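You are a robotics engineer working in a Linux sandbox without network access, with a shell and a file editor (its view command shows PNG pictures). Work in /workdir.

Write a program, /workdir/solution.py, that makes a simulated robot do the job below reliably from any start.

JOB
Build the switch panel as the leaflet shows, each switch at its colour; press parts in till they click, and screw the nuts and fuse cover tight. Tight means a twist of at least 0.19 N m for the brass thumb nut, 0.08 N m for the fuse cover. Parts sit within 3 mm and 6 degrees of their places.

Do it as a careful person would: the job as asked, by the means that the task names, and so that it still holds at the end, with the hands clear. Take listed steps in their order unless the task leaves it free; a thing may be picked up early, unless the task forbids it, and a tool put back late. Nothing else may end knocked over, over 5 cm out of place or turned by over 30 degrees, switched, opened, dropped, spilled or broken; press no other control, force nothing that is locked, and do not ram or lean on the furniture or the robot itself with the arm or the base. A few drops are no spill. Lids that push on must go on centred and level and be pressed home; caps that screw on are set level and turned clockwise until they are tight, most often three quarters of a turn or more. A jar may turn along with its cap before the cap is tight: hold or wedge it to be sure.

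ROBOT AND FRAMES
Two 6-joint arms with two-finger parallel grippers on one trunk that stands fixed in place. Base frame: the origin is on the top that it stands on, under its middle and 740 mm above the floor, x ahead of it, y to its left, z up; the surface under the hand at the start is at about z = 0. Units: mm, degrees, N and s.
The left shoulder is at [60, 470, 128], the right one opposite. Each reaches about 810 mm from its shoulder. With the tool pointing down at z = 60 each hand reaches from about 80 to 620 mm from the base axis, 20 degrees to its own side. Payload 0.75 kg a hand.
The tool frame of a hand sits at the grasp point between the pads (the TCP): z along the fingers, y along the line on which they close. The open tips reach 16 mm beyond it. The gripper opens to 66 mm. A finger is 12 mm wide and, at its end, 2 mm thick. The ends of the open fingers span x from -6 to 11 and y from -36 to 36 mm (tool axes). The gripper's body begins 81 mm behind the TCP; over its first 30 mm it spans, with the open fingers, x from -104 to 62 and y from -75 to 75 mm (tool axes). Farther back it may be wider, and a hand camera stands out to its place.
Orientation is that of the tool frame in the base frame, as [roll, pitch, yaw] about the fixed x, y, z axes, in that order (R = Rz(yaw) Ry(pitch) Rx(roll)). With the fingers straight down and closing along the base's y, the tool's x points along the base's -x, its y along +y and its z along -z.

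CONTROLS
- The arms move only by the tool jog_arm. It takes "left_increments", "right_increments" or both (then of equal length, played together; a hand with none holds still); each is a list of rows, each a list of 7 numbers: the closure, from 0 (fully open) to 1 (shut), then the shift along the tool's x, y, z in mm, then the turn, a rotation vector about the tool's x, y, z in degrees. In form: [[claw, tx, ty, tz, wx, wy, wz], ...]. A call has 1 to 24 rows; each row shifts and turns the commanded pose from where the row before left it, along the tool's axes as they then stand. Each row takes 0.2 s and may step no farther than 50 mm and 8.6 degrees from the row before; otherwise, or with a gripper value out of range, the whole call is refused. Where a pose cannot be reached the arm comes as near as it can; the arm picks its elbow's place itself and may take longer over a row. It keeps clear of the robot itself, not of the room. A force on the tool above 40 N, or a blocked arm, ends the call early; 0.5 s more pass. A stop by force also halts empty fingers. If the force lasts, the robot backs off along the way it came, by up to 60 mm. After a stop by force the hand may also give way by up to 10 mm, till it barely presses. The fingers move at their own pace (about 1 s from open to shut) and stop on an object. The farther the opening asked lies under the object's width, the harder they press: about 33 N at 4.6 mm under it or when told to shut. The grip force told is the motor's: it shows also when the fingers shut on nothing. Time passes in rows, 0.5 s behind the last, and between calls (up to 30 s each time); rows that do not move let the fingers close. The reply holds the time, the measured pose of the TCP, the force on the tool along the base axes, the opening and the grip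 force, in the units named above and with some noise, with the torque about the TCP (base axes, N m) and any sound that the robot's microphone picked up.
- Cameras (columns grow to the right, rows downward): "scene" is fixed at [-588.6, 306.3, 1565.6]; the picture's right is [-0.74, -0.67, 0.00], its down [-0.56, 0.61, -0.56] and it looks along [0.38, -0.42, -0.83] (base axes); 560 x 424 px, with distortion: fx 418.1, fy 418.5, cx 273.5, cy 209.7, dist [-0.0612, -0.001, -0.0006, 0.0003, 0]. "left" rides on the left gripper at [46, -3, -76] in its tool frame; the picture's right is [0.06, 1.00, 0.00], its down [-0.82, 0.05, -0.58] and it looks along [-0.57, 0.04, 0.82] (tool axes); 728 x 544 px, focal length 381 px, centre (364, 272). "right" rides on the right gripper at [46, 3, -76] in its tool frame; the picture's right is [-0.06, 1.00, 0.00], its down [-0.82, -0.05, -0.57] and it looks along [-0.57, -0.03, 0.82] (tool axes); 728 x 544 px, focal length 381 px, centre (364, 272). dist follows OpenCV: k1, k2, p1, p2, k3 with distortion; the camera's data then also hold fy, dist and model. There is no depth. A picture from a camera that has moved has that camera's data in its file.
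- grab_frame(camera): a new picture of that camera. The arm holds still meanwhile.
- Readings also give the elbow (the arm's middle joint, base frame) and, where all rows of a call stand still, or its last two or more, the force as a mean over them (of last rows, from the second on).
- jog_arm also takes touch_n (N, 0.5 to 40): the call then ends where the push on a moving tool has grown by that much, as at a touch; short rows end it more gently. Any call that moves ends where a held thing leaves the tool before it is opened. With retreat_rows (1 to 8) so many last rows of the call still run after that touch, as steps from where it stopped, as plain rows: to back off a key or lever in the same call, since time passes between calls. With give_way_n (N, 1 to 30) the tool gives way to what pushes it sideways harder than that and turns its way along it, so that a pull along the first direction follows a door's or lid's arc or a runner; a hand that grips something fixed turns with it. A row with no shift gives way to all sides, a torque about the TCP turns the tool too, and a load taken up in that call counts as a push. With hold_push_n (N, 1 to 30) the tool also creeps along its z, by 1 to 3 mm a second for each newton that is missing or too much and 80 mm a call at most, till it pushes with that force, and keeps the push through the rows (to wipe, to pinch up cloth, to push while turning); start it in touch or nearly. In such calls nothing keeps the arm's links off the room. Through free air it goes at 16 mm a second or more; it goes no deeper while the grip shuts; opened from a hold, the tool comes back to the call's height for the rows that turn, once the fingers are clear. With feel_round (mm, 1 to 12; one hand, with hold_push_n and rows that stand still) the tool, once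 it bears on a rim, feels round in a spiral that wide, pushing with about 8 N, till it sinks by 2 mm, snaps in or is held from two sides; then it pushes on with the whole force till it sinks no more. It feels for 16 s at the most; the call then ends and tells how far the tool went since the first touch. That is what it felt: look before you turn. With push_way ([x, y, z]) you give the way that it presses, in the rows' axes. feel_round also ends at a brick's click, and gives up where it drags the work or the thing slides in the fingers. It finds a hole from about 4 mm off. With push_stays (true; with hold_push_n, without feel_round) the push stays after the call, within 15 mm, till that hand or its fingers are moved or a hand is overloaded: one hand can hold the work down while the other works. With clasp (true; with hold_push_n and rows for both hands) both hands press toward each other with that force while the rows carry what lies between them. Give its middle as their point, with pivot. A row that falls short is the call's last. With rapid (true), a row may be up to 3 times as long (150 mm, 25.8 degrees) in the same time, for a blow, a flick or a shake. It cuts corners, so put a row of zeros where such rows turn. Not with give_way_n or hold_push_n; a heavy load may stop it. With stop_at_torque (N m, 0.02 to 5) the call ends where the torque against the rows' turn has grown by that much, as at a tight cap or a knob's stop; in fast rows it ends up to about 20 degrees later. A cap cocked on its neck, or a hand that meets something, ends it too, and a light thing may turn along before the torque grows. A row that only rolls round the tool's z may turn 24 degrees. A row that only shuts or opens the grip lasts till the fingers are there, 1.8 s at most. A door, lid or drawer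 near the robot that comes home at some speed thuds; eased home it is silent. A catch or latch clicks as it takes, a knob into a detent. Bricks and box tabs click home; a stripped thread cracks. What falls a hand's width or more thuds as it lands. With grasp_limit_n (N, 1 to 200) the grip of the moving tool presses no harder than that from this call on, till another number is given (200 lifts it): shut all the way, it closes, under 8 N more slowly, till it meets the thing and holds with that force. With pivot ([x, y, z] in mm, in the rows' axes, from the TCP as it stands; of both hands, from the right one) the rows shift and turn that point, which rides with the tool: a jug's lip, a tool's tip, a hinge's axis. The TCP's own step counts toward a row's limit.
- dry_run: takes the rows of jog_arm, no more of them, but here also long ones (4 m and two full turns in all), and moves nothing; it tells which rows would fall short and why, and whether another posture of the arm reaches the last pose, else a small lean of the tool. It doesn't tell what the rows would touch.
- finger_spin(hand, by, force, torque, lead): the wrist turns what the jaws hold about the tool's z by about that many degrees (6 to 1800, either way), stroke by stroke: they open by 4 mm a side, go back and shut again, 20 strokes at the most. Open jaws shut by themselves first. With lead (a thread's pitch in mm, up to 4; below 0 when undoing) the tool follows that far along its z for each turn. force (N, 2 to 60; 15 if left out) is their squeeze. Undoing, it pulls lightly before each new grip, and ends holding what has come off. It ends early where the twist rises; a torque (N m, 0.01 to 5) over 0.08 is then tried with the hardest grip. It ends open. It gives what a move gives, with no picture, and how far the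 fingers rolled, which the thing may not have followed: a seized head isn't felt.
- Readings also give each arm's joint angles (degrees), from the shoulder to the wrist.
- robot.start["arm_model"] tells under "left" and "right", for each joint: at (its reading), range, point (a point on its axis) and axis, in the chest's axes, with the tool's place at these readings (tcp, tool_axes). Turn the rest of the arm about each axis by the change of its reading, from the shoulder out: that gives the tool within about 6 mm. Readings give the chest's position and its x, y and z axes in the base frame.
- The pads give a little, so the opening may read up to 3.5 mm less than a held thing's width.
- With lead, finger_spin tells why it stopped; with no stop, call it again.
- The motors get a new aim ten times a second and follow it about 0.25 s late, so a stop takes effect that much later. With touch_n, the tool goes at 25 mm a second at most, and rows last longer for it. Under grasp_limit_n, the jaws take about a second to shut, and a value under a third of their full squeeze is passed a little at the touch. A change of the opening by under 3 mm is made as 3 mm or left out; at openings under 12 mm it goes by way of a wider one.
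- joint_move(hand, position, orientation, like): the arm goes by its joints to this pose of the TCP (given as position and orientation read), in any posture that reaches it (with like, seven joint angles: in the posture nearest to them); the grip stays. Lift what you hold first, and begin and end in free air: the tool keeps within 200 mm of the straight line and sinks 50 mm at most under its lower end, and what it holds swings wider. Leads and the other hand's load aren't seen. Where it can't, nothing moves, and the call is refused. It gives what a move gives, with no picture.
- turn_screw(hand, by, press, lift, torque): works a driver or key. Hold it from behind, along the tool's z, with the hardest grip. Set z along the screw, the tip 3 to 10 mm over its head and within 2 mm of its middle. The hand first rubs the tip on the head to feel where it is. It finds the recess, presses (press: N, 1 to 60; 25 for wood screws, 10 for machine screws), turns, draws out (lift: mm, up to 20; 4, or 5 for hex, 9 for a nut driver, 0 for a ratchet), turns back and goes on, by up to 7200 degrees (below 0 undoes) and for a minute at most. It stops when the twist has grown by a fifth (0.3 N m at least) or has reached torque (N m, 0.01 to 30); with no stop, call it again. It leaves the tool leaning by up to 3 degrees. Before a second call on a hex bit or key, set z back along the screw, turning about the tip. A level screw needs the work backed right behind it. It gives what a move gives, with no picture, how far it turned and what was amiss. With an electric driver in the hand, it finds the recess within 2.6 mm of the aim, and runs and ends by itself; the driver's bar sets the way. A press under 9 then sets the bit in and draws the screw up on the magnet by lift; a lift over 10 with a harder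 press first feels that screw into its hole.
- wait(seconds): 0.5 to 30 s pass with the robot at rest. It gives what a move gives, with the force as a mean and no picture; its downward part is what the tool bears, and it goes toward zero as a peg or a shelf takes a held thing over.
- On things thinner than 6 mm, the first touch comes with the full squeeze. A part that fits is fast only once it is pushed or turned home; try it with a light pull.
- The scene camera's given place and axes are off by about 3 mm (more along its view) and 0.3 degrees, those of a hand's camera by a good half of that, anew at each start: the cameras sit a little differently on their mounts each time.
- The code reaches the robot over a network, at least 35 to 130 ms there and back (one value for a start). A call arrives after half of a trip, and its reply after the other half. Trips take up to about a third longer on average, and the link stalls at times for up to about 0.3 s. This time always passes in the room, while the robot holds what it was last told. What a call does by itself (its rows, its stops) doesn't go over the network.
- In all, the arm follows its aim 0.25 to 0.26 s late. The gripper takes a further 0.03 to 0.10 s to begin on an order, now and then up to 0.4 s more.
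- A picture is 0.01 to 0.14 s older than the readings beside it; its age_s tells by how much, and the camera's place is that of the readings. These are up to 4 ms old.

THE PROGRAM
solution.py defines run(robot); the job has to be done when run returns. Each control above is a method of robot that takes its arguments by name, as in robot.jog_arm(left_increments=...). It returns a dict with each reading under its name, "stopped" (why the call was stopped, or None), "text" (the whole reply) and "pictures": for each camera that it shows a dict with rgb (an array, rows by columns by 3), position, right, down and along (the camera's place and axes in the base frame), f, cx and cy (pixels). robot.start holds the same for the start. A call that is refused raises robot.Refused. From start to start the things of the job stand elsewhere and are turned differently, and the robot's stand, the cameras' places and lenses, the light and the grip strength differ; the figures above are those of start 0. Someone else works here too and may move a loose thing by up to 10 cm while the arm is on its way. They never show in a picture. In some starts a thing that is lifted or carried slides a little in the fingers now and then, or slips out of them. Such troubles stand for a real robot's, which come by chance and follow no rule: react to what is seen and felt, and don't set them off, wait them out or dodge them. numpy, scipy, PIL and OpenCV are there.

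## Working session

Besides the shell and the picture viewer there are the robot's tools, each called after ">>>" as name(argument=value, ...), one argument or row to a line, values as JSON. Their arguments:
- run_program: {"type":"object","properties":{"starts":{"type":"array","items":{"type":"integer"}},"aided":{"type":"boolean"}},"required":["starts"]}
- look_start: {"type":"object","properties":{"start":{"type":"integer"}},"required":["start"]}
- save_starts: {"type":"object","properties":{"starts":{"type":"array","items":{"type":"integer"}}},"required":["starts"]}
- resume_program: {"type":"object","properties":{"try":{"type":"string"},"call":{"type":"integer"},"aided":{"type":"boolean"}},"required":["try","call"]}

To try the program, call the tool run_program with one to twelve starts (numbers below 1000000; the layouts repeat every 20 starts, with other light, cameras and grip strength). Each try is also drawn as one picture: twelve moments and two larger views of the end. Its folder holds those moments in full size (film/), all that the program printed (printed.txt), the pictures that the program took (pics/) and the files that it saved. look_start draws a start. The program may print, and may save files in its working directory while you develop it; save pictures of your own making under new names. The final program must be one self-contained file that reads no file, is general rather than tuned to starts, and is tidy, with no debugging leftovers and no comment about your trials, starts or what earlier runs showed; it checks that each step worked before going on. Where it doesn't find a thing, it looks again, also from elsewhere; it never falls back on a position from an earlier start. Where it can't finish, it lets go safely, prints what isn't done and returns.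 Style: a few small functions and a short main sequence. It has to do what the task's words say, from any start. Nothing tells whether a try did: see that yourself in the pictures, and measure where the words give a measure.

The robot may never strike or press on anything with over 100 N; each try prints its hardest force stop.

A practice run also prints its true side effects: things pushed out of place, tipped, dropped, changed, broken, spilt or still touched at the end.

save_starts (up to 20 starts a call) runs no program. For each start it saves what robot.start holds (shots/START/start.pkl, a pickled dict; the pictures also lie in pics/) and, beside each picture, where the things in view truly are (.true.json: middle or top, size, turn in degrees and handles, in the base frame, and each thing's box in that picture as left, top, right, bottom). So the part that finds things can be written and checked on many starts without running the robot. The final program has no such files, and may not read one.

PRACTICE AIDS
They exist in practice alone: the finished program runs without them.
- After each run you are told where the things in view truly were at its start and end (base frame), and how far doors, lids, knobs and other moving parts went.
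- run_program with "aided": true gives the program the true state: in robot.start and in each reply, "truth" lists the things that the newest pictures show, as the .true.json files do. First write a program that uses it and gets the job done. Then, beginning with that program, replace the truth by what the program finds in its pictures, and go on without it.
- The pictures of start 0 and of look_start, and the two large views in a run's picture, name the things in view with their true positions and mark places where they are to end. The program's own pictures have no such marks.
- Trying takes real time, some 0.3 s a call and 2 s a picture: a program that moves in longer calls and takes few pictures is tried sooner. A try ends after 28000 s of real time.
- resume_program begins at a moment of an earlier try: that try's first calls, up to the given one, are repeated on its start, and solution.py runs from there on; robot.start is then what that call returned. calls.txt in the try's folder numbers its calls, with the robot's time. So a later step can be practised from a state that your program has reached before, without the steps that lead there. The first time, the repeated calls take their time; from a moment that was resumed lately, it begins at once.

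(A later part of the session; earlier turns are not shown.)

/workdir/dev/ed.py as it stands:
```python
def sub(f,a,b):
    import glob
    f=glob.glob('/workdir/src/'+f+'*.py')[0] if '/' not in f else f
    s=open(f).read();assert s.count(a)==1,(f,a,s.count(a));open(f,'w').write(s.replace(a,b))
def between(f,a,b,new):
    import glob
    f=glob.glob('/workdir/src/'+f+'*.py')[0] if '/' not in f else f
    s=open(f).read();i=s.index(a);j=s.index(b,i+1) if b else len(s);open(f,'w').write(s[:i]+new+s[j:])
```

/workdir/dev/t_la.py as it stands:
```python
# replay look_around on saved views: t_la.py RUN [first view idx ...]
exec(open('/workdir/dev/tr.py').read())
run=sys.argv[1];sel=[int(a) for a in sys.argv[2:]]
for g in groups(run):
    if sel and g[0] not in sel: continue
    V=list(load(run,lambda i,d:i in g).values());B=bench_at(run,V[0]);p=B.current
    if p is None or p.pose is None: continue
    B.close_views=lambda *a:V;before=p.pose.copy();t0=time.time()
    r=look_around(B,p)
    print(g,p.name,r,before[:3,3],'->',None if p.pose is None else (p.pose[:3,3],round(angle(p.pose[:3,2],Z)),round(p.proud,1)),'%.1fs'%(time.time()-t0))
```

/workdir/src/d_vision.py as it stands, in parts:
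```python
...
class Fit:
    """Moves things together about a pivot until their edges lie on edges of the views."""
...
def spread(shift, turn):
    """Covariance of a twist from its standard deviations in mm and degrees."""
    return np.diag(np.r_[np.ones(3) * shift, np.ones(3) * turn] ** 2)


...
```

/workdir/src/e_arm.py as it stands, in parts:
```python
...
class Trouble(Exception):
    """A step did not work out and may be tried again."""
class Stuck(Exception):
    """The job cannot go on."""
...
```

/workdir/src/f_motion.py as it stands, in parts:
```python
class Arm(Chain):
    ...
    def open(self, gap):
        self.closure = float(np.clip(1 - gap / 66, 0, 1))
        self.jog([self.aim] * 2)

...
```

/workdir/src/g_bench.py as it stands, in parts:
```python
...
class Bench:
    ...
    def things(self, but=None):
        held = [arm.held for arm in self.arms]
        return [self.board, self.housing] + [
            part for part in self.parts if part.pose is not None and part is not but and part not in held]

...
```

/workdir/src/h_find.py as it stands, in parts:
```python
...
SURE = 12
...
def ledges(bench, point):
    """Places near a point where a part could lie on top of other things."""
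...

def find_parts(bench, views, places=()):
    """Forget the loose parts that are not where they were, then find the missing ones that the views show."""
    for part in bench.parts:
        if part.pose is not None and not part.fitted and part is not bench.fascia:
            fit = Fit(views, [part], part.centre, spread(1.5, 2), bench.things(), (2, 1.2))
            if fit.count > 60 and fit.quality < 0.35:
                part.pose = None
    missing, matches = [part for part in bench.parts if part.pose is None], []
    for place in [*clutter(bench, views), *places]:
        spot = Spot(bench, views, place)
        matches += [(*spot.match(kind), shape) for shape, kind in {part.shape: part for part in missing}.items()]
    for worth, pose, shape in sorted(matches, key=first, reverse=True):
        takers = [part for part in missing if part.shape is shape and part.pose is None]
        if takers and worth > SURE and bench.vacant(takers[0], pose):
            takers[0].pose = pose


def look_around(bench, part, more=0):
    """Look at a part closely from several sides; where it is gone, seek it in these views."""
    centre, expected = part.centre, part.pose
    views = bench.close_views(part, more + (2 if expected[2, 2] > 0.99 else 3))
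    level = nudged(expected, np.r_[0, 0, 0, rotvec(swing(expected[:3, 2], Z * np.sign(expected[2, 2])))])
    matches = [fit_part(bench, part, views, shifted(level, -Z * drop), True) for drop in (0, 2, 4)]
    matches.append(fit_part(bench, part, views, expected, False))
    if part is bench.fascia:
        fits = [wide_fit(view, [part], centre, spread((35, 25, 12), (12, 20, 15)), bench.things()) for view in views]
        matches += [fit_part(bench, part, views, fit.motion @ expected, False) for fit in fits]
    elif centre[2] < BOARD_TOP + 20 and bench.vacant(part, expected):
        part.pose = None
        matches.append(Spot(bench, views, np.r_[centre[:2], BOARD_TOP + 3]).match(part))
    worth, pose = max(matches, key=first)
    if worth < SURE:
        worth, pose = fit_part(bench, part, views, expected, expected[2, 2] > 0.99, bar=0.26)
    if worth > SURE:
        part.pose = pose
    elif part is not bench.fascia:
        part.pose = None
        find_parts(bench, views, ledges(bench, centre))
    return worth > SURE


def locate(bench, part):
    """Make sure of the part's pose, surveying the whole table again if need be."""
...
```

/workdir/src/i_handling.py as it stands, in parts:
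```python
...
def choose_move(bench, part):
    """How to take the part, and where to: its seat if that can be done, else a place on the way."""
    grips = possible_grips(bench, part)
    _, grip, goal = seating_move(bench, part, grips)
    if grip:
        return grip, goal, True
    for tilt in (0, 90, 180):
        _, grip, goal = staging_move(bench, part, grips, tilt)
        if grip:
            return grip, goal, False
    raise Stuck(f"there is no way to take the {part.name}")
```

View /workdir/pics/m.png

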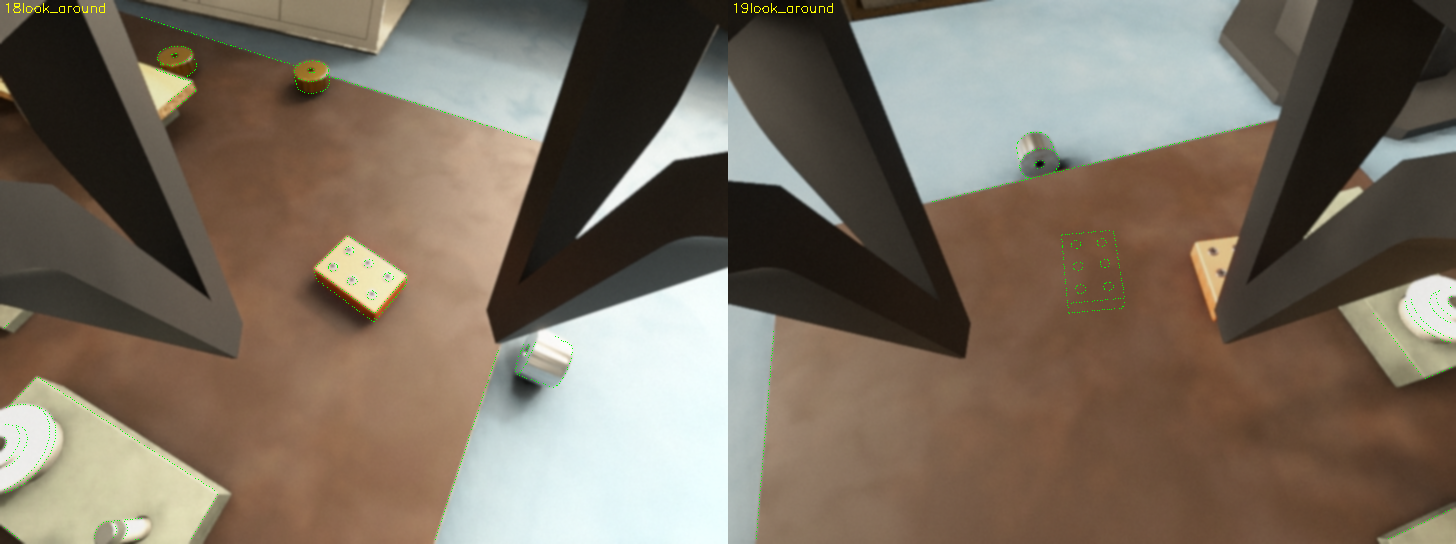

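```bash
cd /workdir && cat > /tmp/e4.py <<'EOF'
exec(open('/workdir/dev/ed.py').read())
sub('i_','raise Stuck(f"there is no way to take the {part.name}")','raise Trouble("there is no way to take it")')
sub('h_','''def find_parts(''','''def is_gone(bench, part, views):
    """Whether the views show the part's place, and the part is not there."""
    fit = Fit(views, [part], part.centre, spread(1.5, 2), bench.things(), (2, 1.2))
    return fit.count > 50 and fit.quality < 0.3


def find_parts(''')
sub('h_','''        if part.pose is not None and not part.fitted and part is not bench.fascia:
            fit = Fit(views, [part], part.centre, spread(1.5, 2), bench.things(), (2, 1.2))
            if fit.count > 60 and fit.quality < 0.35:
                part.pose = None
''','''        if part.pose is not None and not part.fitted and part is not bench.fascia and is_gone(bench, part, views):
            part.pose = None
''')
sub('h_','''    if worth > SURE:
        part.pose = pose
    elif part is not bench.fascia:
        part.pose = None
        find_parts(bench, views, ledges(bench, centre))
    return worth > SURE
''','''    part.pose = pose
    if worth > SURE and not is_gone(bench, part, views[-1:]):
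        return True
    if part is not bench.fascia:
        part.pose = None
        find_parts(bench, views, ledges(bench, centre))
    return False
''')
EOF
python /tmp/e4.py; ./mk; python dev/t_la.py 014_start21 | grep -c True;python dev/t_la.py 014_start21 | grep False; python dev/t_la.py 015_start57
```

```text
40
[18, 19] terminal block False [  14.53 -287.32   15.17] -> (array([  14.34, -287.29,   25.89]), 180, inf) 1.2s
```

>>> run_program(
  starts=[0,42,43,44,46,48,49,51,52,54,57,58],
  aided=true,
)

```text
start 0: the program ran to its end; ended at 2153 s after 1227 calls; force stops 0; side effects: none; picture: runs/016_start0/film.png
truly, at the start (base frame, mm): led driver middle [214.0, 345.0, 22.0], turned 113.0 degrees; plywood fascia middle [420.0, 10.0, 37.0], turned -90.0 degrees; terminal block middle [510.0, -266.0, 21.0], turned 86.0 degrees; brass thumb nut middle [478.0, -138.0, 22.0], turned -167.0 degrees; brass thumb nut middle [256.0, -319.0, 22.0], turned 83.0 degrees; red snap-in switch middle [310.0, 225.0, 31.0], turned -90.0 degrees; green snap-in switch middle [310.0, 325.0, 31.0], turned -90.0 degrees; blue snap-in switch middle [310.0, 275.0, 31.0], turned -90.0 degrees; dimmer knob middle [225.0, -117.0, 23.0], turned -147.0 degrees; fuse cover middle [348.0, -337.0, 25.0], turned 17.0 degrees; panel housing middle [305.0, 10.0, 42.0], turned -90.0 degrees; switch panel board middle [370.0, 10.0, 19.0], turned -90.0 degrees; switch panel leaflet middle [652.0, 15.0, 133.0], turned -89.0 degrees
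truly, at the end (base frame, mm): plywood fascia middle [305.0, 10.0, 53.0], turned -90.0 degrees; brass thumb nut middle [306.0, 141.0, 65.0], turned 179.0 degrees; brass thumb nut middle [305.0, -121.0, 65.0], turned 127.0 degrees; red snap-in switch middle [305.0, 106.0, 51.0], turned -125.0 degrees; green snap-in switch middle [305.0, 74.0, 51.0], turned -120.0 degrees; blue snap-in switch middle [305.0, 42.0, 51.0], turned -135.0 degrees; round outlet middle [305.0, -32.0, 53.0], turned -74.0 degrees; dimmer knob middle [306.0, 6.0, 68.0], turned -102.0 degrees; fuse cover middle [305.0, -76.0, 69.0], turned 47.0 degrees
right nut: the right hand does not hold it
right nut: the right arm stopped: stopped in row 2 (right hand): the held thing left the tool; the commanded pose is now the measured one
The panel is built.

start 42: the program ran to its end; ended at 1924 s after 1101 calls; force stops 0; side effects: none; picture: runs/016_start42/film.png
truly, at the start (base frame, mm): led driver middle [462.0, 271.0, 22.0], turned 5.0 degrees; dimmer unit middle [437.0, 43.0, 41.0], turned 62.0 degrees; plywood fascia middle [370.0, 10.0, 37.0], turned -90.0 degrees; terminal block middle [304.0, -256.0, 21.0], turned -118.0 degrees; brass thumb nut middle [174.0, 61.0, 22.0], turned 29.0 degrees; brass thumb nut middle [454.0, -129.0, 22.0], turned -60.0 degrees; red snap-in switch middle [260.0, 225.0, 31.0], turned -90.0 degrees; green snap-in switch middle [260.0, 325.0, 31.0], turned -90.0 degrees; blue snap-in switch middle [260.0, 275.0, 31.0], turned -90.0 degrees; round outlet middle [210.0, -205.0, 33.0], turned -90.0 degrees; dimmer knob middle [425.0, -187.0, 23.0], turned -96.0 degrees; fuse cover middle [386.0, -385.0, 11.0], turned 143.0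 degrees; panel housing middle [255.0, 10.0, 42.0], turned -90.0 degrees; switch panel board middle [320.0, 10.0, 19.0], turned -90.0 degrees; switch panel leaflet middle [620.0, 6.0, 133.0], turned -91.0 degrees
truly, at the end (base frame, mm): dimmer unit middle [255.0, 5.0, 47.0], turned 90.0 degrees; plywood fascia middle [255.0, 9.0, 53.0], turned -90.0 degrees; terminal block middle [255.0, -55.0, 27.0], turned -89.0 degrees; brass thumb nut middle [255.0, 140.0, 65.0], turned 40.0 degrees; brass thumb nut middle [256.0, -122.0, 65.0], turned -99.0 degrees; red snap-in switch middle [254.0, 105.0, 51.0], turned -122.0 degrees; green snap-in switch middle [254.0, 73.0, 51.0], turned -139.0 degrees; blue snap-in switch middle [255.0, 41.0, 51.0], turned -134.0 degrees; round outlet middle [255.0, -33.0, 53.0], turned -74.0 degrees; dimmer knob middle [255.0, 5.0, 68.0], turned -66.0 degrees; fuse cover middle [255.0, -77.0, 69.0], turned 125.0 degrees
LED driver: it has moved
The panel is built.

start 43: the program ran to its end; ended at 2058 s after 1185 calls; force stops 0; side effects: none; picture: runs/016_start43/film.png
truly, at the start (base frame, mm): led driver middle [197.0, 355.0, 22.0], turned 36.0 degrees; dimmer unit middle [437.0, 31.0, 41.0], turned -97.0 degrees; plywood fascia middle [370.0, 10.0, 37.0], turned -90.0 degrees; terminal block middle [290.0, -342.0, 21.0], turned -21.0 degrees; brass thumb nut middle [391.0, -319.0, 22.0], turned 7.0 degrees; brass thumb nut middle [441.0, -320.0, 22.0], turned 83.0 degrees; red snap-in switch middle [260.0, 225.0, 31.0], turned -90.0 degrees; green snap-in switch middle [260.0, 325.0, 31.0], turned -90.0 degrees; blue snap-in switch middle [260.0, 275.0, 31.0], turned -90.0 degrees; round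 outlet middle [210.0, -205.0, 33.0], turned -90.0 degrees; dimmer knob middle [129.0, -121.0, 8.0], turned -135.0 degrees; fuse cover middle [408.0, -177.0, 25.0], turned -18.0 degrees; panel housing middle [255.0, 10.0, 42.0], turned -90.0 degrees; switch panel board middle [320.0, 10.0, 19.0], turned -90.0 degrees; switch panel leaflet middle [603.0, 17.0, 133.0], turned -94.0 degrees
truly, at the end (base frame, mm): plywood fascia middle [255.0, 10.0, 53.0], turned -90.0 degrees; brass thumb nut middle [255.0, 140.0, 65.0], turned 8.0 degrees; brass thumb nut middle [255.0, -122.0, 65.0], turned 66.0 degrees; red snap-in switch middle [255.0, 106.0, 51.0], turned -122.0 degrees; green snap-in switch middle [255.0, 74.0, 51.0], turned -136.0 degrees; blue snap-in switch middle [255.0, 42.0, 51.0], turned -135.0 degrees; round outlet middle [255.0, -32.0, 53.0], turned -58.0 degrees; dimmer knob middle [255.0, 5.0, 68.0], turned -43.0 degrees; fuse cover middle [255.0, -76.0, 69.0], turned 17.0 degrees
The panel is built.

start 44: the program ran to its end; ended at 2226 s after 1274 calls; force stops 0; side effects: none; picture: runs/016_start44/film.png
truly, at the start (base frame, mm): led driver middle [485.0, 76.0, 22.0], turned -86.0 degrees; dimmer unit middle [235.0, 73.0, 41.0], turned 164.0 degrees; plywood fascia middle [420.0, 10.0, 37.0], turned -90.0 degrees; fuse middle [260.0, -258.0, 35.0], turned -90.0 degrees; terminal block middle [196.0, -345.0, 14.0], turned -89.0 degrees; brass thumb nut middle [490.0, -308.0, 22.0], turned 58.0 degrees; brass thumb nut middle [382.0, -185.0, 22.0], turned 35.0 degrees; red snap-in switch middle [310.0, 225.0, 31.0], turned -90.0 degrees; green snap-in switch middle [310.0, 325.0, 31.0], turned -90.0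 degrees; blue snap-in switch middle [310.0, 275.0, 31.0], turned -90.0 degrees; round outlet middle [260.0, -205.0, 33.0], turned -90.0 degrees; dimmer knob middle [238.0, -45.0, 23.0], turned -76.0 degrees; fuse cover middle [196.0, -227.0, 10.0], turned 53.0 degrees; panel housing middle [305.0, 10.0, 42.0], turned -90.0 degrees; switch panel board middle [370.0, 10.0, 19.0], turned -90.0 degrees; switch panel leaflet middle [673.0, -53.0, 133.0], turned -91.0 degrees
truly, at the end (base frame, mm): dimmer unit middle [304.0, 5.0, 47.0], turned 90.0 degrees; plywood fascia middle [304.0, 9.0, 53.0], turned -90.0 degrees; brass thumb nut middle [304.0, -121.0, 65.0], turned 39.0 degrees; brass thumb nut middle [305.0, 141.0, 65.0], turned -7.0 degrees; red snap-in switch middle [305.0, 105.0, 51.0], turned -135.0 degrees; green snap-in switch middle [305.0, 73.0, 51.0], turned -134.0 degrees; blue snap-in switch middle [304.0, 41.0, 51.0], turned -147.0 degrees; round outlet middle [304.0, -33.0, 53.0], turned -74.0 degrees; dimmer knob middle [304.0, 5.0, 68.0], turned -1.0 degrees; fuse cover middle [304.0, -77.0, 69.0], turned 115.0 degrees
terminal block: the right hand does not hold it
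terminal block: the right hand does not hold it
terminal block: the right hand does not hold it
The panel is built.

start 46: the program ran to its end; ended at 3044 s after 2014 calls; force stops 0; side effects: none; picture: runs/016_start46/film.png
truly, at the start (base frame, mm): led driver middle [486.0, 275.0, 22.0], turned 161.0 degrees; plywood fascia middle [420.0, -40.0, 37.0], turned -90.0 degrees; terminal block middle [366.0, -382.0, 21.0], turned 1.0 degrees; brass thumb nut middle [281.0, -409.0, 10.0], turned 121.0 degrees; red snap-in switch middle [310.0, 175.0, 31.0], turned -90.0 degrees; green snap-in switch middle [310.0, 275.0, 31.0], turned -90.0 degrees; blue snap-in switch middle [310.0, 225.0, 31.0], turned -90.0 degrees; round outlet middle [260.0, -255.0, 33.0], turned -90.0 degrees; dimmer knob middle [498.0, -230.0, 23.0], turned 97.0 degrees; panel housing middle [305.0, -40.0, 42.0], turned -90.0 degrees; switch panel board middle [370.0, -40.0, 19.0], turned -90.0 degrees; switch panel leaflet middle [661.0, -104.0, 133.0], turned -92.0 degrees
truly, at the end (base frame, mm): dimmer unit middle [306.0, -43.0, 47.0], turned 90.0 degrees; plywood fascia middle [306.0, -39.0, 53.0], turned -90.0 degrees; terminal block middle [306.0, -102.0, 27.0], turned -90.0 degrees; brass thumb nut middle [307.0, 93.0, 65.0], turned -149.0 degrees; red snap-in switch middle [307.0, 57.0, 51.0], turned -123.0 degrees; green snap-in switch middle [307.0, 25.0, 51.0], turned -137.0 degrees; blue snap-in switch middle [306.0, -7.0, 51.0], turned -135.0 degrees; round outlet middle [306.0, -81.0, 53.0], turned -59.0 degrees; dimmer knob middle [306.0, -43.0, 68.0], turned 112.0 degrees
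left nut: it has moved
right nut: the right arm stopped: stopped in row 1 (right hand): the held thing left the tool; the commanded pose is now the measured one
right nut: the right arm stopped: stopped in row 2 (right hand): the held thing left the tool; the commanded pose is now the measured one
right nut: the right arm stopped: stopped in row 2 (right hand): the held thing left the tool; the commanded pose is now the measured one
The panel is built.

start 48: the program ran to its end; ended at 2450 s after 1355 calls; force stops 0; side effects: none; picture: runs/016_start48/film.png
truly, at the start (base frame, mm): led driver middle [331.0, 337.0, 22.0], turned -80.0 degrees; dimmer unit middle [395.0, 238.0, 41.0], turned -127.0 degrees; plywood fascia middle [320.0, 10.0, 37.0], turned -90.0 degrees; terminal block middle [106.0, -332.0, 19.0], turned -64.0 degrees; brass thumb nut middle [396.0, 58.0, 22.0], turned -15.0 degrees; brass thumb nut middle [116.0, -3.0, 22.0], turned -30.0 degrees; red snap-in switch middle [210.0, 225.0, 31.0], turned -90.0 degrees; green snap-in switch middle [210.0, 325.0, 31.0], turned -90.0 degrees; blue snap-in switch middle [210.0, 275.0, 31.0], turned -90.0 degrees; round outlet middle [160.0, -205.0, 33.0], turned -90.0 degrees; dimmer knob middle [358.0, -257.0, 23.0], turned 38.0 degrees; fuse cover middle [368.0, -170.0, 25.0], turned -148.0 degrees; switch panel board middle [270.0, 10.0, 19.0], turned -90.0 degrees; panel housing middle [205.0, 10.0, 42.0], turned -90.0 degrees; switch panel leaflet middle [557.0, 44.0, 133.0], turned -91.0 degrees
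truly, at the end (base frame, mm): dimmer unit middle [205.0, 5.0, 47.0], turned -90.0 degrees; plywood fascia middle [205.0, 9.0, 53.0], turned -90.0 degrees; terminal block middle [205.0, -54.0, 27.0], turned 91.0 degrees; brass thumb nut middle [205.0, 141.0, 65.0], turned -32.0 degrees; red snap-in switch middle [206.0, 105.0, 51.0], turned -121.0 degrees; green snap-in switch middle [205.0, 73.0, 51.0], turned -135.0 degrees; blue snap-in switch middle [205.0, 41.0, 51.0], turned -136.0 degrees; dimmer knob middle [205.0, 5.0, 68.0], turned 90.0 degrees; fuse cover middle [205.0, -77.0, 69.0], turned -110.0 degrees
terminal block: the right hand does not hold it
terminal block: the right hand does not hold it
terminal block: the right hand does not hold it
terminal block: the right hand does not hold it
terminal block: the right hand does not hold it
terminal block: the right hand does not hold it
terminal block: the right hand does not hold it
The panel is built.

start 49: the program ran to its end; ended at 2065 s after 1187 calls; force stops 0; side effects: none; picture: runs/016_start49/film.png
truly, at the start (base frame, mm): led driver middle [138.0, 318.0, 22.0], turned -60.0 degrees; dimmer unit middle [406.0, 181.0, 41.0], turned 150.0 degrees; plywood fascia middle [320.0, 10.0, 37.0], turned -90.0 degrees; terminal block middle [133.0, 43.0, 21.0], turned 113.0 degrees; brass thumb nut middle [333.0, -319.0, 22.0], turned -72.0 degrees; brass thumb nut middle [97.0, -275.0, 7.0], turned 165.0 degrees; red snap-in switch middle [210.0, 225.0, 31.0], turned -90.0 degrees; green snap-in switch middle [210.0, 325.0, 31.0], turned -90.0 degrees; blue snap-in switch middle [210.0, 275.0, 31.0], turned -90.0 degrees; round outlet middle [160.0, -205.0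, 33.0], turned -90.0 degrees; dimmer knob middle [118.0, -95.0, 23.0], turned -52.0 degrees; fuse cover middle [144.0, -293.0, 25.0], turned 115.0 degrees; switch panel board middle [270.0, 10.0, 19.0], turned -90.0 degrees; switch panel leaflet middle [551.0, 38.0, 133.0], turned -92.0 degrees; panel housing middle [205.0, 10.0, 42.0], turned -90.0 degrees
truly, at the end (base frame, mm): plywood fascia middle [206.0, 10.0, 53.0], turned -90.0 degrees; fuse middle [206.0, -76.0, 58.0], turned -73.0 degrees; terminal block middle [206.0, -54.0, 27.0], turned 90.0 degrees; brass thumb nut middle [206.0, -121.0, 65.0], turned -61.0 degrees; brass thumb nut middle [206.0, 141.0, 65.0], turned 18.0 degrees; red snap-in switch middle [206.0, 106.0, 51.0], turned -123.0 degrees; green snap-in switch middle [206.0, 74.0, 51.0], turned -135.0 degrees; blue snap-in switch middle [206.0, 42.0, 51.0], turned -136.0 degrees; round outlet middle [206.0, -32.0, 53.0], turned -57.0 degrees; dimmer knob middle [207.0, 5.0, 68.0], turned -66.0 degrees; fuse cover middle [206.0, -76.0, 69.0], turned 132.0 degrees
LED driver: the left hand does not hold it
The panel is built.

start 51: the program ran to its end; ended at 2033 s after 1091 calls; force stops 0; side effects: none; picture: runs/016_start51/film.png
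truly, at the start (base frame, mm): led driver middle [105.0, 260.0, 20.0], turned -131.0 degrees; dimmer unit middle [370.0, 369.0, 41.0], turned 91.0 degrees; plywood fascia middle [320.0, 10.0, 37.0], turned -90.0 degrees; brass thumb nut middle [404.0, -148.0, 22.0], turned -49.0 degrees; brass thumb nut middle [374.0, -311.0, 22.0], turned -13.0 degrees; red snap-in switch middle [210.0, 225.0, 31.0], turned -90.0 degrees; green snap-in switch middle [210.0, 325.0, 31.0], turned -90.0 degrees; blue snap-in switch middle [210.0, 275.0, 31.0], turned -90.0 degrees; round outlet middle [160.0, -205.0, 33.0], turned -90.0 degrees; dimmer knob middle [344.0, -218.0, 23.0], turned -19.0 degrees; switch panel board middle [270.0, 10.0, 19.0], turned -90.0 degrees; panel housing middle [205.0, 10.0, 42.0], turned -90.0 degrees; switch panel leaflet middle [560.0, -10.0, 133.0], turned -87.0 degrees
truly, at the end (base frame, mm): dimmer unit middle [205.0, 5.0, 47.0], turned 90.0 degrees; plywood fascia middle [204.0, 10.0, 53.0], turned -90.0 degrees; terminal block middle [205.0, -55.0, 27.0], turned -90.0 degrees; brass thumb nut middle [205.0, 140.0, 65.0], turned -52.0 degrees; brass thumb nut middle [205.0, -122.0, 65.0], turned -5.0 degrees; red snap-in switch middle [204.0, 106.0, 51.0], turned -124.0 degrees; green snap-in switch middle [204.0, 74.0, 51.0], turned -135.0 degrees; blue snap-in switch middle [204.0, 42.0, 51.0], turned -133.0 degrees; round outlet middle [205.0, -32.0, 53.0], turned -75.0 degrees; dimmer knob middle [205.0, 5.0, 68.0], turned 11.0 degrees; fuse cover middle [205.0, -76.0, 69.0], turned 148.0 degrees
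The panel is built.

start 52: the program ran to its end; ended at 1029 s after 514 calls; force stops 0; side effects: none; picture: runs/016_start52/film.png
truly, at the start (base frame, mm): led driver middle [242.0, 109.0, 22.0], turned 96.0 degrees; dimmer unit middle [382.0, 140.0, 41.0], turned -166.0 degrees; plywood fascia middle [420.0, -40.0, 37.0], turned -90.0 degrees; fuse middle [260.0, -308.0, 35.0], turned -90.0 degrees; terminal block middle [490.0, -34.0, 21.0], turned 137.0 degrees; brass thumb nut middle [218.0, -280.0, 22.0], turned 166.0 degrees; brass thumb nut middle [215.0, -120.0, 22.0], turned 95.0 degrees; red snap-in switch middle [310.0, 175.0, 31.0], turned -90.0 degrees; green snap-in switch middle [310.0, 275.0, 31.0], turned -90.0 degrees; blue snap-in switch middle [310.0, 225.0, 31.0], turned -90.0 degrees; round outlet middle [260.0, -255.0, 33.0], turned -90.0 degrees; dimmer knob middle [363.0, -413.0, 13.0], turned -23.0 degrees; fuse cover middle [294.0, -398.0, 25.0], turned 8.0 degrees; panel housing middle [305.0, -40.0, 42.0], turned -90.0 degrees; switch panel board middle [370.0, -40.0, 19.0], turned -90.0 degrees; switch panel leaflet middle [664.0, -89.0, 133.0], turned -94.0 degrees
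truly, at the end (base frame, mm): led driver middle [306.0, 29.0, 28.0], turned 90.0 degrees; dimmer unit middle [306.0, -45.0, 47.0], turned -90.0 degrees; plywood fascia middle [455.0, -37.0, 31.0], turned -90.0 degrees; fuse middle [260.0, -308.0, 35.0], turned -90.0 degrees; terminal block middle [306.0, -104.0, 27.0], turned 90.0 degrees; brass thumb nut middle [218.0, -280.0, 22.0], turned 166.0 degrees; brass thumb nut middle [215.0, -120.0, 22.0], turned 95.0 degrees; red snap-in switch middle [310.0, 175.0, 31.0], turned -90.0 degrees; green snap-in switch middle [310.0, 275.0, 31.0], turned -90.0 degrees; blue snap-in switch middle [310.0, 225.0, 31.0], turned -90.0 degrees; round outlet middle [260.0, -255.0, 33.0], turned -90.0 degrees; dimmer knob middle [363.0, -413.0, 13.0], turned -23.0 degrees; fuse cover middle [294.0, -398.0, 25.0], turned 8.0 degrees
terminal block: the right hand does not hold it
terminal block: the right hand does not hold it
terminal block: the right hand does not hold it
terminal block: the right hand does not hold it
fascia: the right hand does not hold it
fascia: there is no way to take it
fascia: there is no way to take it
fascia: there is no way to take it
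fascia: there is no way to take it
fascia: there is no way to take it
fascia: there is no way to take it
fascia: there is no way to take it
fascia: there is no way to take it
fascia: there is no way to take it
fascia: there is no way to take it
fascia: there is no way to take it
fascia: there is no way to take it
fascia: there is no way to take it
Stopped: the fascia could not be fitted. Not done: fascia, left nut, right nut, red switch, green switch, blue switch, knob, outlet, fuse, fuse cover

start 54: the program ran to its end; ended at 2019 s after 1106 calls; force stops 0; side effects: none; picture: runs/016_start54/film.png
truly, at the start (base frame, mm): led driver middle [444.0, 333.0, 22.0], turned 151.0 degrees; dimmer unit middle [269.0, 393.0, 33.0], turned 157.0 degrees; plywood fascia middle [420.0, 10.0, 37.0], turned -90.0 degrees; terminal block middle [198.0, -89.0, 12.0], turned -4.0 degrees; brass thumb nut middle [303.0, -240.0, 22.0], turned -4.0 degrees; brass thumb nut middle [401.0, -297.0, 22.0], turned -135.0 degrees; red snap-in switch middle [310.0, 225.0, 31.0], turned -90.0 degrees; green snap-in switch middle [310.0, 325.0, 31.0], turned -90.0 degrees; blue snap-in switch middle [310.0, 275.0, 31.0], turned -90.0 degrees; round outlet middle [260.0, -205.0, 33.0], turned -90.0 degrees; dimmer knob middle [386.0, -234.0, 23.0], turned 14.0 degrees; fuse cover middle [213.0, -234.0, 25.0], turned -109.0 degrees; panel housing middle [305.0, 10.0, 42.0], turned -90.0 degrees; switch panel board middle [370.0, 10.0, 19.0], turned -90.0 degrees; switch panel leaflet middle [661.0, 18.0, 133.0], turned -88.0 degrees
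truly, at the end (base frame, mm): dimmer unit middle [304.0, 6.0, 47.0], turned 90.0 degrees; plywood fascia middle [305.0, 10.0, 53.0], turned -90.0 degrees; terminal block middle [305.0, -54.0, 27.0], turned -90.0 degrees; brass thumb nut middle [306.0, 141.0, 65.0], turned 7.0 degrees; brass thumb nut middle [304.0, -121.0, 65.0], turned -122.0 degrees; red snap-in switch middle [306.0, 106.0, 51.0], turned -138.0 degrees; green snap-in switch middle [305.0, 74.0, 51.0], turned -121.0 degrees; blue snap-in switch middle [305.0, 42.0, 51.0], turned -139.0 degrees; round outlet middle [305.0, -32.0, 53.0], turned -73.0 degrees; dimmer knob middle [304.0, 6.0, 68.0], turned 59.0 degrees; fuse cover middle [304.0, -76.0, 69.0], turned -57.0 degrees
The panel is built.

start 57: the program ran to its end; ended at 2119 s after 1202 calls; force stops 0; side effects: none; picture: runs/016_start57/film.png
truly, at the start (base frame, mm): led driver middle [174.0, 249.0, 22.0], turned -47.0 degrees; dimmer unit middle [429.0, 271.0, 41.0], turned 43.0 degrees; plywood fascia middle [370.0, -40.0, 37.0], turned -90.0 degrees; terminal block middle [334.0, -327.0, 21.0], turned -12.0 degrees; brass thumb nut middle [462.0, -224.0, 22.0], turned 49.0 degrees; brass thumb nut middle [433.0, -129.0, 22.0], turned -165.0 degrees; red snap-in switch middle [260.0, 175.0, 31.0], turned -90.0 degrees; green snap-in switch middle [260.0, 275.0, 31.0], turned -90.0 degrees; blue snap-in switch middle [260.0, 225.0, 31.0], turned -90.0 degrees; dimmer knob middle [339.0, -420.0, 12.0], turned 179.0 degrees; panel housing middle [255.0, -40.0, 42.0], turned -90.0 degrees; switch panel board middle [320.0, -40.0, 19.0], turned -90.0 degrees; switch panel leaflet middle [615.0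, -19.0, 133.0], turned -84.0 degrees
truly, at the end (base frame, mm): dimmer unit middle [254.0, -43.0, 47.0], turned 90.0 degrees; plywood fascia middle [255.0, -39.0, 53.0], turned -90.0 degrees; terminal block middle [255.0, -103.0, 27.0], turned -90.0 degrees; brass thumb nut middle [255.0, -170.0, 65.0], turned -58.0 degrees; brass thumb nut middle [255.0, 92.0, 65.0], turned 163.0 degrees; red snap-in switch middle [255.0, 57.0, 51.0], turned -123.0 degrees; green snap-in switch middle [255.0, 25.0, 51.0], turned -136.0 degrees; blue snap-in switch middle [255.0, -7.0, 51.0], turned -138.0 degrees; round outlet middle [255.0, -81.0, 53.0], turned -59.0 degrees; dimmer knob middle [254.0, -43.0, 68.0], turned -179.0 degrees; fuse cover middle [255.0, -125.0, 69.0], turned 65.0 degrees
The panel is built.

start 58: the program ran to its end; ended at 2166 s after 1163 calls; force stops 0; side effects: none; picture: runs/016_start58/film.png
truly, at the start (base frame, mm): led driver middle [385.0, 262.0, 22.0], turned 177.0 degrees; dimmer unit middle [160.0, 340.0, 41.0], turned 164.0 degrees; plywood fascia middle [320.0, 10.0, 37.0], turned -90.0 degrees; terminal block middle [116.0, -263.0, 21.0], turned 36.0 degrees; brass thumb nut middle [395.0, -213.0, 22.0], turned 93.0 degrees; red snap-in switch middle [210.0, 225.0, 31.0], turned -90.0 degrees; green snap-in switch middle [210.0, 325.0, 31.0], turned -90.0 degrees; blue snap-in switch middle [210.0, 275.0, 31.0], turned -90.0 degrees; round outlet middle [160.0, -205.0, 33.0], turned -90.0 degrees; fuse cover middle [378.0, -75.0, 25.0], turned 178.0 degrees; switch panel board middle [270.0, 10.0, 19.0], turned -90.0 degrees; panel housing middle [205.0, 10.0, 42.0], turned -90.0 degrees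; switch panel leaflet middle [573.0, 86.0, 133.0], turned -87.0 degrees
truly, at the end (base frame, mm): dimmer unit middle [206.0, 5.0, 47.0], turned -90.0 degrees; plywood fascia middle [205.0, 9.0, 53.0], turned -90.0 degrees; fuse middle [205.0, -77.0, 58.0], turned 32.0 degrees; brass thumb nut middle [205.0, 141.0, 65.0], turned -20.0 degrees; brass thumb nut middle [204.0, -121.0, 65.0], turned 94.0 degrees; blue snap-in switch middle [205.0, 41.0, 51.0], turned -123.0 degrees; round outlet middle [205.0, -33.0, 53.0], turned -78.0 degrees; dimmer knob middle [206.0, 5.0, 68.0], turned 172.0 degrees; fuse cover middle [205.0, -77.0, 69.0], turned -146.0 degrees
fuse: it does not go in
fuse: the right hand does not hold it
The panel is built.
```

```bash
cd /workdir
cp -r src /tmp/src016; mkdir -p bak && cp solution.py bak/sol016.py; ./lg 016_start52 | grep -v "^ look" | cut -c1-190 | head -90
```

```text
['stopped', 'text', 'taken', 'truth', 'pictures']
 found terminal block [119.9 6.2 15.8] tilt 0 yaw 47 | dimmer [12. 180. 14.2] tilt 0 yaw 104 | LED driver [-128.2 149. 15.2] tilt 0 yaw 6 | fascia [50. 0. 37.] tilt 0 yaw 0 | left nut [-152.
== terminal block call 48 cpu 62
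 seen True [120.3 6.1 15.3] tilt 0 yaw 47 proud inf TRUE [120. 6.] z15.0 t0
 move right pitch -10 final [-65. -64. 21.] tilt 0 yaw 0
 RECOVER call 67 <run_path>.Trouble: the right hand does not hold it ['install', 'advance', 'pick', 'check_grip']
== terminal block call 71 cpu 63
 seen True [121.7 2.8 15.6] tilt 0 yaw 47 proud inf TRUE [122. 3.] z15.0 t0
 move right pitch -10 final [-65. -64. 21.] tilt 0 yaw 0
 RECOVER call 91 <run_path>.Trouble: the right hand does not hold it ['install', 'advance', 'pick', 'check_grip']
== terminal block call 95 cpu 65
 seen True [130.4 -3.7 15.4] tilt 0 yaw 47 proud inf TRUE [130. -4.] z15.0 t0
 move right pitch -10 final [-65. -64. 21.] tilt 0 yaw 0
 RECOVER call 119 <run_path>.Trouble: the right hand does not hold it ['install', 'advance', 'pick', 'check_grip']
== terminal block call 123 cpu 67
 seen True [141. -10.3 15.4] tilt 0 yaw 48 proud inf TRUE [141. -10.] z15.0 t0
 move right pitch -10 final [-65. -64. 21.] tilt 0 yaw 0
 RECOVER call 146 <run_path>.Trouble: the right hand does not hold it ['install', 'advance', 'pick', 'check_grip']
== terminal block call 150 cpu 69
 seen True [143.3 -13.2 15.5] tilt 0 yaw 47 proud inf TRUE [143. -13.] z15.0 t0
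 move right pitch -10 final [-65. -64. 21.] tilt 0 yaw 0
 picked gap 24.90 hold [1.8 0. -2.1 -0.2 0.5 0.3]
 load 5.67 [-5.3 0.2 0.2 -0.2 0.7 -0.5] gap 24.90
 load 0.55 [-0.4 0. 0.1 -0.1 -0.4 -0.] gap 24.90
 lined [-0. 0. 34.4 0. -0.2 -0.] host [-65. -0. 15.]
 lowered [0.8 1.8 4.6 0.2 -0.2 -0.] [-2.1 -3.5 10.1]
 FEEL True [0.7 -0.3 2.4 -0.3 0.1 -0.2] [-0.5 1.3 0.4]
 lowered [0.9 -0. 2.2 -0.2 -0.1 -0.1] [0.5 -2.8 7.2]
== terminal block call 211 cpu 74
 seen True [-64.8 -63.8 22.7] tilt 0 yaw -0 proud 1.74 TRUE [-64. -63.] z22.0 t0
 lowered [0.3 -0.5 -0.7 -0.1 -0. -0.] [0.4 0.5 7.4]
 press [-61.7 -64.2 48.5] [0.3 0.9 12.2]
 press [-62. -64.2 48.6] [1.1 0.4 12.9]
 press [-62.1 -64.4 48.6] [0.6 0.9 15.8]
 press [-62.2 -64.3 48.6] [0.2 1. 18.8]
 TEXT 450.00 ['heard: snap']
 press [-61.8 -64.6 47.5] [0.2 -0.4 20.5]
== terminal block call 233 cpu 75
 seen True [-64.9 -63.7 21.6] tilt 0 yaw -0 proud 0.57 TRUE [-64. -63.] z21.0 t0
== dimmer call 238 cpu 76
 seen True [11.7 180. 14.8] tilt 0 yaw 103 proud inf TRUE [12. 180.] z15.0 t0
 move left pitch 0 final [-65. -4. 21.] tilt 0 yaw 180
 picked gap 32.80 hold [0.6 -0.1 -0.5 0.5 -0.2 0.1]
 load 0.30 [0.1 0. 0.1 -0. -0.3 -0.2] gap 32.80
 load 1.02 [0. 0.2 -0.2 0.1 1.7 -0.1] gap 32.80
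 lined [-2.5 -2.1 33.7 -0.2 -0.1 0.] host [-64.9 -0.1 15.]
 lowered [0.9 -0.1 0.1 -0.3 -0.1 0.1] [-1.6 3.9 7.]
== dimmer call 293 cpu 77
 seen True [-64.4 -4.7 20.4] tilt 1 yaw 180 proud -0.65 TRUE [-64. -5.] z21.0 t0
== LED driver call 297 cpu 78
 seen True [-128.4 149.3 15.2] tilt 0 yaw 6 proud inf TRUE [-128. 149.] z15.0 t0
 move left pitch 0 final [-64.9 69.9 21.] tilt 0 yaw -0
 picked gap 48.70 hold [0.6 -0.1 -1.2 0.5 0.4 -0.1]
 load 0.74 [0.2 0.3 0.4 0.1 -0.5 -0.] gap 48.70
 load 0.42 [-0.3 0.3 -0.1 0. -0.1 0.] gap 48.70
 lined [0.1 0.1 34.8 0.1 -0.1 -0.3] host [-65. -0.3 15.]
 lowered [0.7 0.2 0.1 -0.2 -0.2 -0.1] [-2.1 5.1 11.6]
== LED driver call 343 cpu 80
 seen True [-64.3 69.3 21.1] tilt 0 yaw -0 proud 0.13 TRUE [-64. 69.] z21.0 t0
== fascia call 348 cpu 81
 seen True [49.6 0.3 37.5] tilt 0 yaw -0 proud inf TRUE [50. 0.] z23.0 t0
 move right pitch 0 final [-65. -0.3 53.] tilt 0 yaw -0
 RECOVER call 367 <run_path>.Trouble: the right hand does not hold it ['install', 'advance', 'pick', 'check_grip']
== fascia call 371 cpu 83
 seen True [84.5 3. 31.2] tilt 33 yaw 0 proud inf TRUE [85. 3.] z3.0 t34
 RECOVER call 375 <run_path>.Trouble: there is no way to take it ['install', 'advance', 'choose_move']
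== fascia call 379 cpu 86
 seen True [84.6 2.1 31.3] tilt 33 yaw 0 proud inf TRUE [85. 3.] z3.0 t34
 RECOVER call 386 <run_path>.Trouble: there is no way to take it ['install', 'advance', 'choose_move']
== fascia call 390 cpu 88
 seen True [84.6 2.1 31.3] tilt 33 yaw 0 proud inf TRUE [85. 3.] z3.0 t34
 RECOVER call 397 <run_path>.Trouble: there is no way to take it ['install', 'advance', 'choose_move']
== fascia call 401 cpu 91
 seen True [84.6 2.1 31.3] tilt 33 yaw 0 proud inf TRUE [85. 3.] z3.0 t34
 RECOVER call 408 <run_path>.Trouble: there is no way to take it ['install', 'advance', 'choose_move']
== fascia call 412 cpu 94
 seen True [84.7 2.1 31.3] tilt 33 yaw 0 proud inf TRUE [85. 3.] z3.0 t34
 RECOVER call 419 <run_path>.Trouble: there is no way to take it ['install', 'advance', 'choose_move']
== fascia call 423 cpu 96
 seen True [84.7 2. 31.4] tilt 33 yaw 0 proud inf TRUE [85. 3.] z3.0 t34
 RECOVER call 430 <run_path>.Trouble: there is no way to take it ['install', 'advance', 'choose_move']
== fascia call 434 cpu 99
 seen True [84.7 2. 31.4] tilt 33 yaw 0 proud inf TRUE [85. 3.] z3.0 t34
 RECOVER call 441 <run_path>.Trouble: there is no way to take it ['install', 'advance', 'choose_move']
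== fascia call 445 cpu 102
 seen True [84.7 2. 31.4] tilt 33 yaw 0 proud inf TRUE [85. 3.] z3.0 t34
 RECOVER call 452 <run_path>.Trouble: there is no way to take it ['install', 'advance', 'choose_move']
== fascia call 456 cpu 104
 seen True [84.7 2.1 31.3] tilt 33 yaw 0 proud inf TRUE [85. 3.] z3.0 t34
 RECOVER call 463 <run_path>.Trouble: there is no way to take it ['install', 'advance', 'choose_move']
```

```bash
cd /workdir && ./lg 016_start48 | grep -v "^ look" | cut -c1-170 | head -56
```

```text
['stopped', 'text', 'taken', 'truth', 'pictures']
 found terminal block [-161. -342.7 15.2] tilt 43 yaw 42 | dimmer [125.4 227.9 14.6] tilt 0 yaw 143 | LED driver [61.2 327.2 15.3] tilt 0 yaw 10 | fascia [50. 0. 37.] til
== terminal block call 49 cpu 57
 seen True [-161.4 -342.6 14.3] tilt 41 yaw 41 proud inf TRUE [-164. -342.] z-1.0 t42
 move right pitch -20 final [-65. -64. 21.] tilt 0 yaw 180
 RECOVER call 78 <run_path>.Trouble: the right hand does not hold it ['install', 'advance', 'pick', 'check_grip']
== terminal block call 82 cpu 59
 seen True [-161.4 -342.6 14.2] tilt 41 yaw 41 proud inf TRUE [-164. -342.] z-1.0 t42
 move right pitch -20 final [-65. -64. 21.] tilt 0 yaw 180
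 RECOVER call 111 <run_path>.Trouble: the right hand does not hold it ['install', 'advance', 'pick', 'check_grip']
== terminal block call 115 cpu 61
 seen True [-161.5 -342.6 14.3] tilt 41 yaw 41 proud inf TRUE [-164. -342.] z-1.0 t42
 move right pitch -20 final [-65. -64. 21.] tilt 0 yaw 180
 RECOVER call 143 <run_path>.Trouble: the right hand does not hold it ['install', 'advance', 'pick', 'check_grip']
== terminal block call 147 cpu 63
 seen True [-161.5 -342.6 14.3] tilt 41 yaw 41 proud inf TRUE [-164. -342.] z-1.0 t42
 move right pitch -20 final [-65. -64. 21.] tilt 0 yaw 180
 RECOVER call 177 <run_path>.Trouble: the right hand does not hold it ['install', 'advance', 'pick', 'check_grip']
== terminal block call 181 cpu 65
 seen True [-161.5 -342.6 14.3] tilt 41 yaw 41 proud inf TRUE [-164. -342.] z-1.0 t42
 move right pitch -20 final [-65. -64. 21.] tilt 0 yaw 180
 RECOVER call 210 <run_path>.Trouble: the right hand does not hold it ['install', 'advance', 'pick', 'check_grip']
== terminal block call 214 cpu 66
 seen True [-161.5 -342.6 14.3] tilt 41 yaw 41 proud inf TRUE [-164. -342.] z-1.0 t42
 move right pitch -20 final [-65. -64. 21.] tilt 0 yaw 180
 RECOVER call 242 <run_path>.Trouble: the right hand does not hold it ['install', 'advance', 'pick', 'check_grip']
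== terminal block call 246 cpu 68
 seen True [-161.5 -342.6 14.2] tilt 41 yaw 40 proud inf TRUE [-164. -342.] z-1.0 t42
 move right pitch -20 final [-65. -64. 21.] tilt 0 yaw 180
 RECOVER call 276 <run_path>.Trouble: the right hand does not hold it ['install', 'advance', 'pick', 'check_grip']
== terminal block call 280 cpu 70
 seen True [-169.4 -340.9 10.1] tilt 29 yaw 41 proud inf TRUE [-171. -341.] z-1.0 t29
 move right pitch -20 final [-65. -64. 21.] tilt 0 yaw 180
 picked gap 25.10 hold [-0.1 -0. -0.5 0.1 0.1 -0.1]
 load 1.81 [-0.5 0.4 -1.2 -0.3 1.1 0.4] gap 25.10
 load 0.47 [-0. 0. -0.4 -0.2 0.2 0.2] gap 25.10
 lined [0.2 0. 35.6 -0.2 0. 0.] host [-65. -0. 15.]
 lowered [1. 0.3 2.8 0.3 -0.2 -0.4] [-0.9 -1.1 7.2]
== terminal block call 326 cpu 72
 seen True [-65. -63.9 22.8] tilt 0 yaw -179 proud 1.78 TRUE [-65. -64.] z22.0 t0
 lowered [-0.4 0.2 -0.4 0.4 0.2 0.] [-0.9 -2. 8.6]
 press [-65.4 -60.9 48.9] [1.2 0.7 9.7]
 press [-65.4 -60.9 48.8] [0. 0. 12.3]
 press [-65.5 -60.9 48.6] [0.5 1.4 15.8]
 TEXT 785.60 ['heard: snap']
 press [-65.7 -60.7 47.9] [0.1 3.1 16.7]
== terminal block call 355 cpu 73
 seen True [-65.1 -63.9 21.8] tilt 0 yaw -179 proud 0.82 TRUE [-65. -64.] z21.0 t0
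== dimmer call 360 cpu 74
 seen True [125.3 227.9 15.1] tilt 0 yaw 143 proud inf TRUE [125. 228.] z15.0 t0
 move left pitch -10 final [-65. -4. 21.] tilt 0 yaw -180
 picked gap 32.90 hold [-0.1 0. -1.1 -0.1 0.1 -0.]
 load 0.68 [-0.5 -0.1 0.2 -0.1 0.2 -0.1] gap 32.90
 load 0.09 [0.1 0. 0. 0. -0. 0.1] gap 32.90
 lined [0. 0.2 35.7 -0.1 -0. 0.2] host [-65. -0.3 15.]
 lowered [-0.3 -0.2 -0.4 0. 0. -0.2] [-0.2 0.5 7.7]
```

```bash
cd /workdir && sed -n 52,72p runs/016_start52/calls.txt | cut -c1-260; sed -n 352,370p runs/016_start52/calls.txt | cut -c1-200; ./lg 016_start52 | sed -n 20,45p | cut -c1-100
```

```text
52 167.4 s grab_frame
53 173.3 s jog_arm
54 173.4 s grab_frame
55 175.3 s jog_arm
56 176.9 s jog_arm
57 177.9 s jog_arm
58 179.1 s jog_arm
59 180.1 s jog_arm
60 181.7 s jog_arm
61 182.9 s jog_arm
62 184.1 s jog_arm
63 185.3 s jog_arm
64 186.6 s jog_arm
65 187.8 s jog_arm
66 189.0 s jog_arm
67 190.4 s jog_arm
68 191.6 s jog_arm
69 192.8 s jog_arm
70 195.0 s jog_arm
71 196.6 s jog_arm
72 201.5 s jog_arm
352 665.4 s jog_arm
353 667.2 s jog_arm
354 667.3 s grab_frame
355 674.2 s jog_arm
356 679.6 s jog_arm
357 681.8 s jog_arm
358 687.2 s jog_arm
359 692.6 s jog_arm
360 693.5 s jog_arm
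361 693.6 s grab_frame
362 695.0 s jog_arm
363 696.7 s jog_arm
364 697.9 s jog_arm
365 699.5 s jog_arm
366 700.7 s jog_arm
367 702.5 s jog_arm
368 703.7 s jog_arm
369 704.9 s jog_arm
370 706.8 s jog_arm
 found terminal block [119.9 6.2 15.8] tilt 0 yaw 47 | dimmer [12. 180. 14.2] tilt 0 yaw 104 | LED d
== terminal block call 48 cpu 62
 look 18 r q 0.88 n 643 0.55
 look 19 r q 0.88 n 881 1.33
 seen True [120.3 6.1 15.3] tilt 0 yaw 47 proud inf TRUE [120. 6.] z15.0 t0
 move right pitch -10 final [-65. -64. 21.] tilt 0 yaw 0
 look 20 r q 0.73 n 470 15.98
 RECOVER call 67 <run_path>.Trouble: the right hand does not hold it ['install', 'advance', 'pick', 
== terminal block call 71 cpu 63
 look 21 r q 0.84 n 578 14.70
 look 22 r q 0.85 n 874 15.72
 seen True [121.7 2.8 15.6] tilt 0 yaw 47 proud inf TRUE [122. 3.] z15.0 t0
 move right pitch -10 final [-65. -64. 21.] tilt 0 yaw 0
 look 23 r q 0.84 n 461 1.47
 RECOVER call 91 <run_path>.Trouble: the right hand does not hold it ['install', 'advance', 'pick', 
== terminal block call 95 cpu 65
 look 24 r q 0.85 n 520 14.26
 look 25 r q 0.90 n 865 8.57
 seen True [130.4 -3.7 15.4] tilt 0 yaw 47 proud inf TRUE [130. -4.] z15.0 t0
 move right pitch -10 final [-65. -64. 21.] tilt 0 yaw 0
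 look 26 r q 0.82 n 488 7.70
 RECOVER call 119 <run_path>.Trouble: the right hand does not hold it ['install', 'advance', 'pick',
== terminal block call 123 cpu 67
 look 27 r q 0.85 n 491 14.95
 look 28 r q 0.87 n 885 12.66
 seen True [141. -10.3 15.4] tilt 0 yaw 48 proud inf TRUE [141. -10.] z15.0 t0
```

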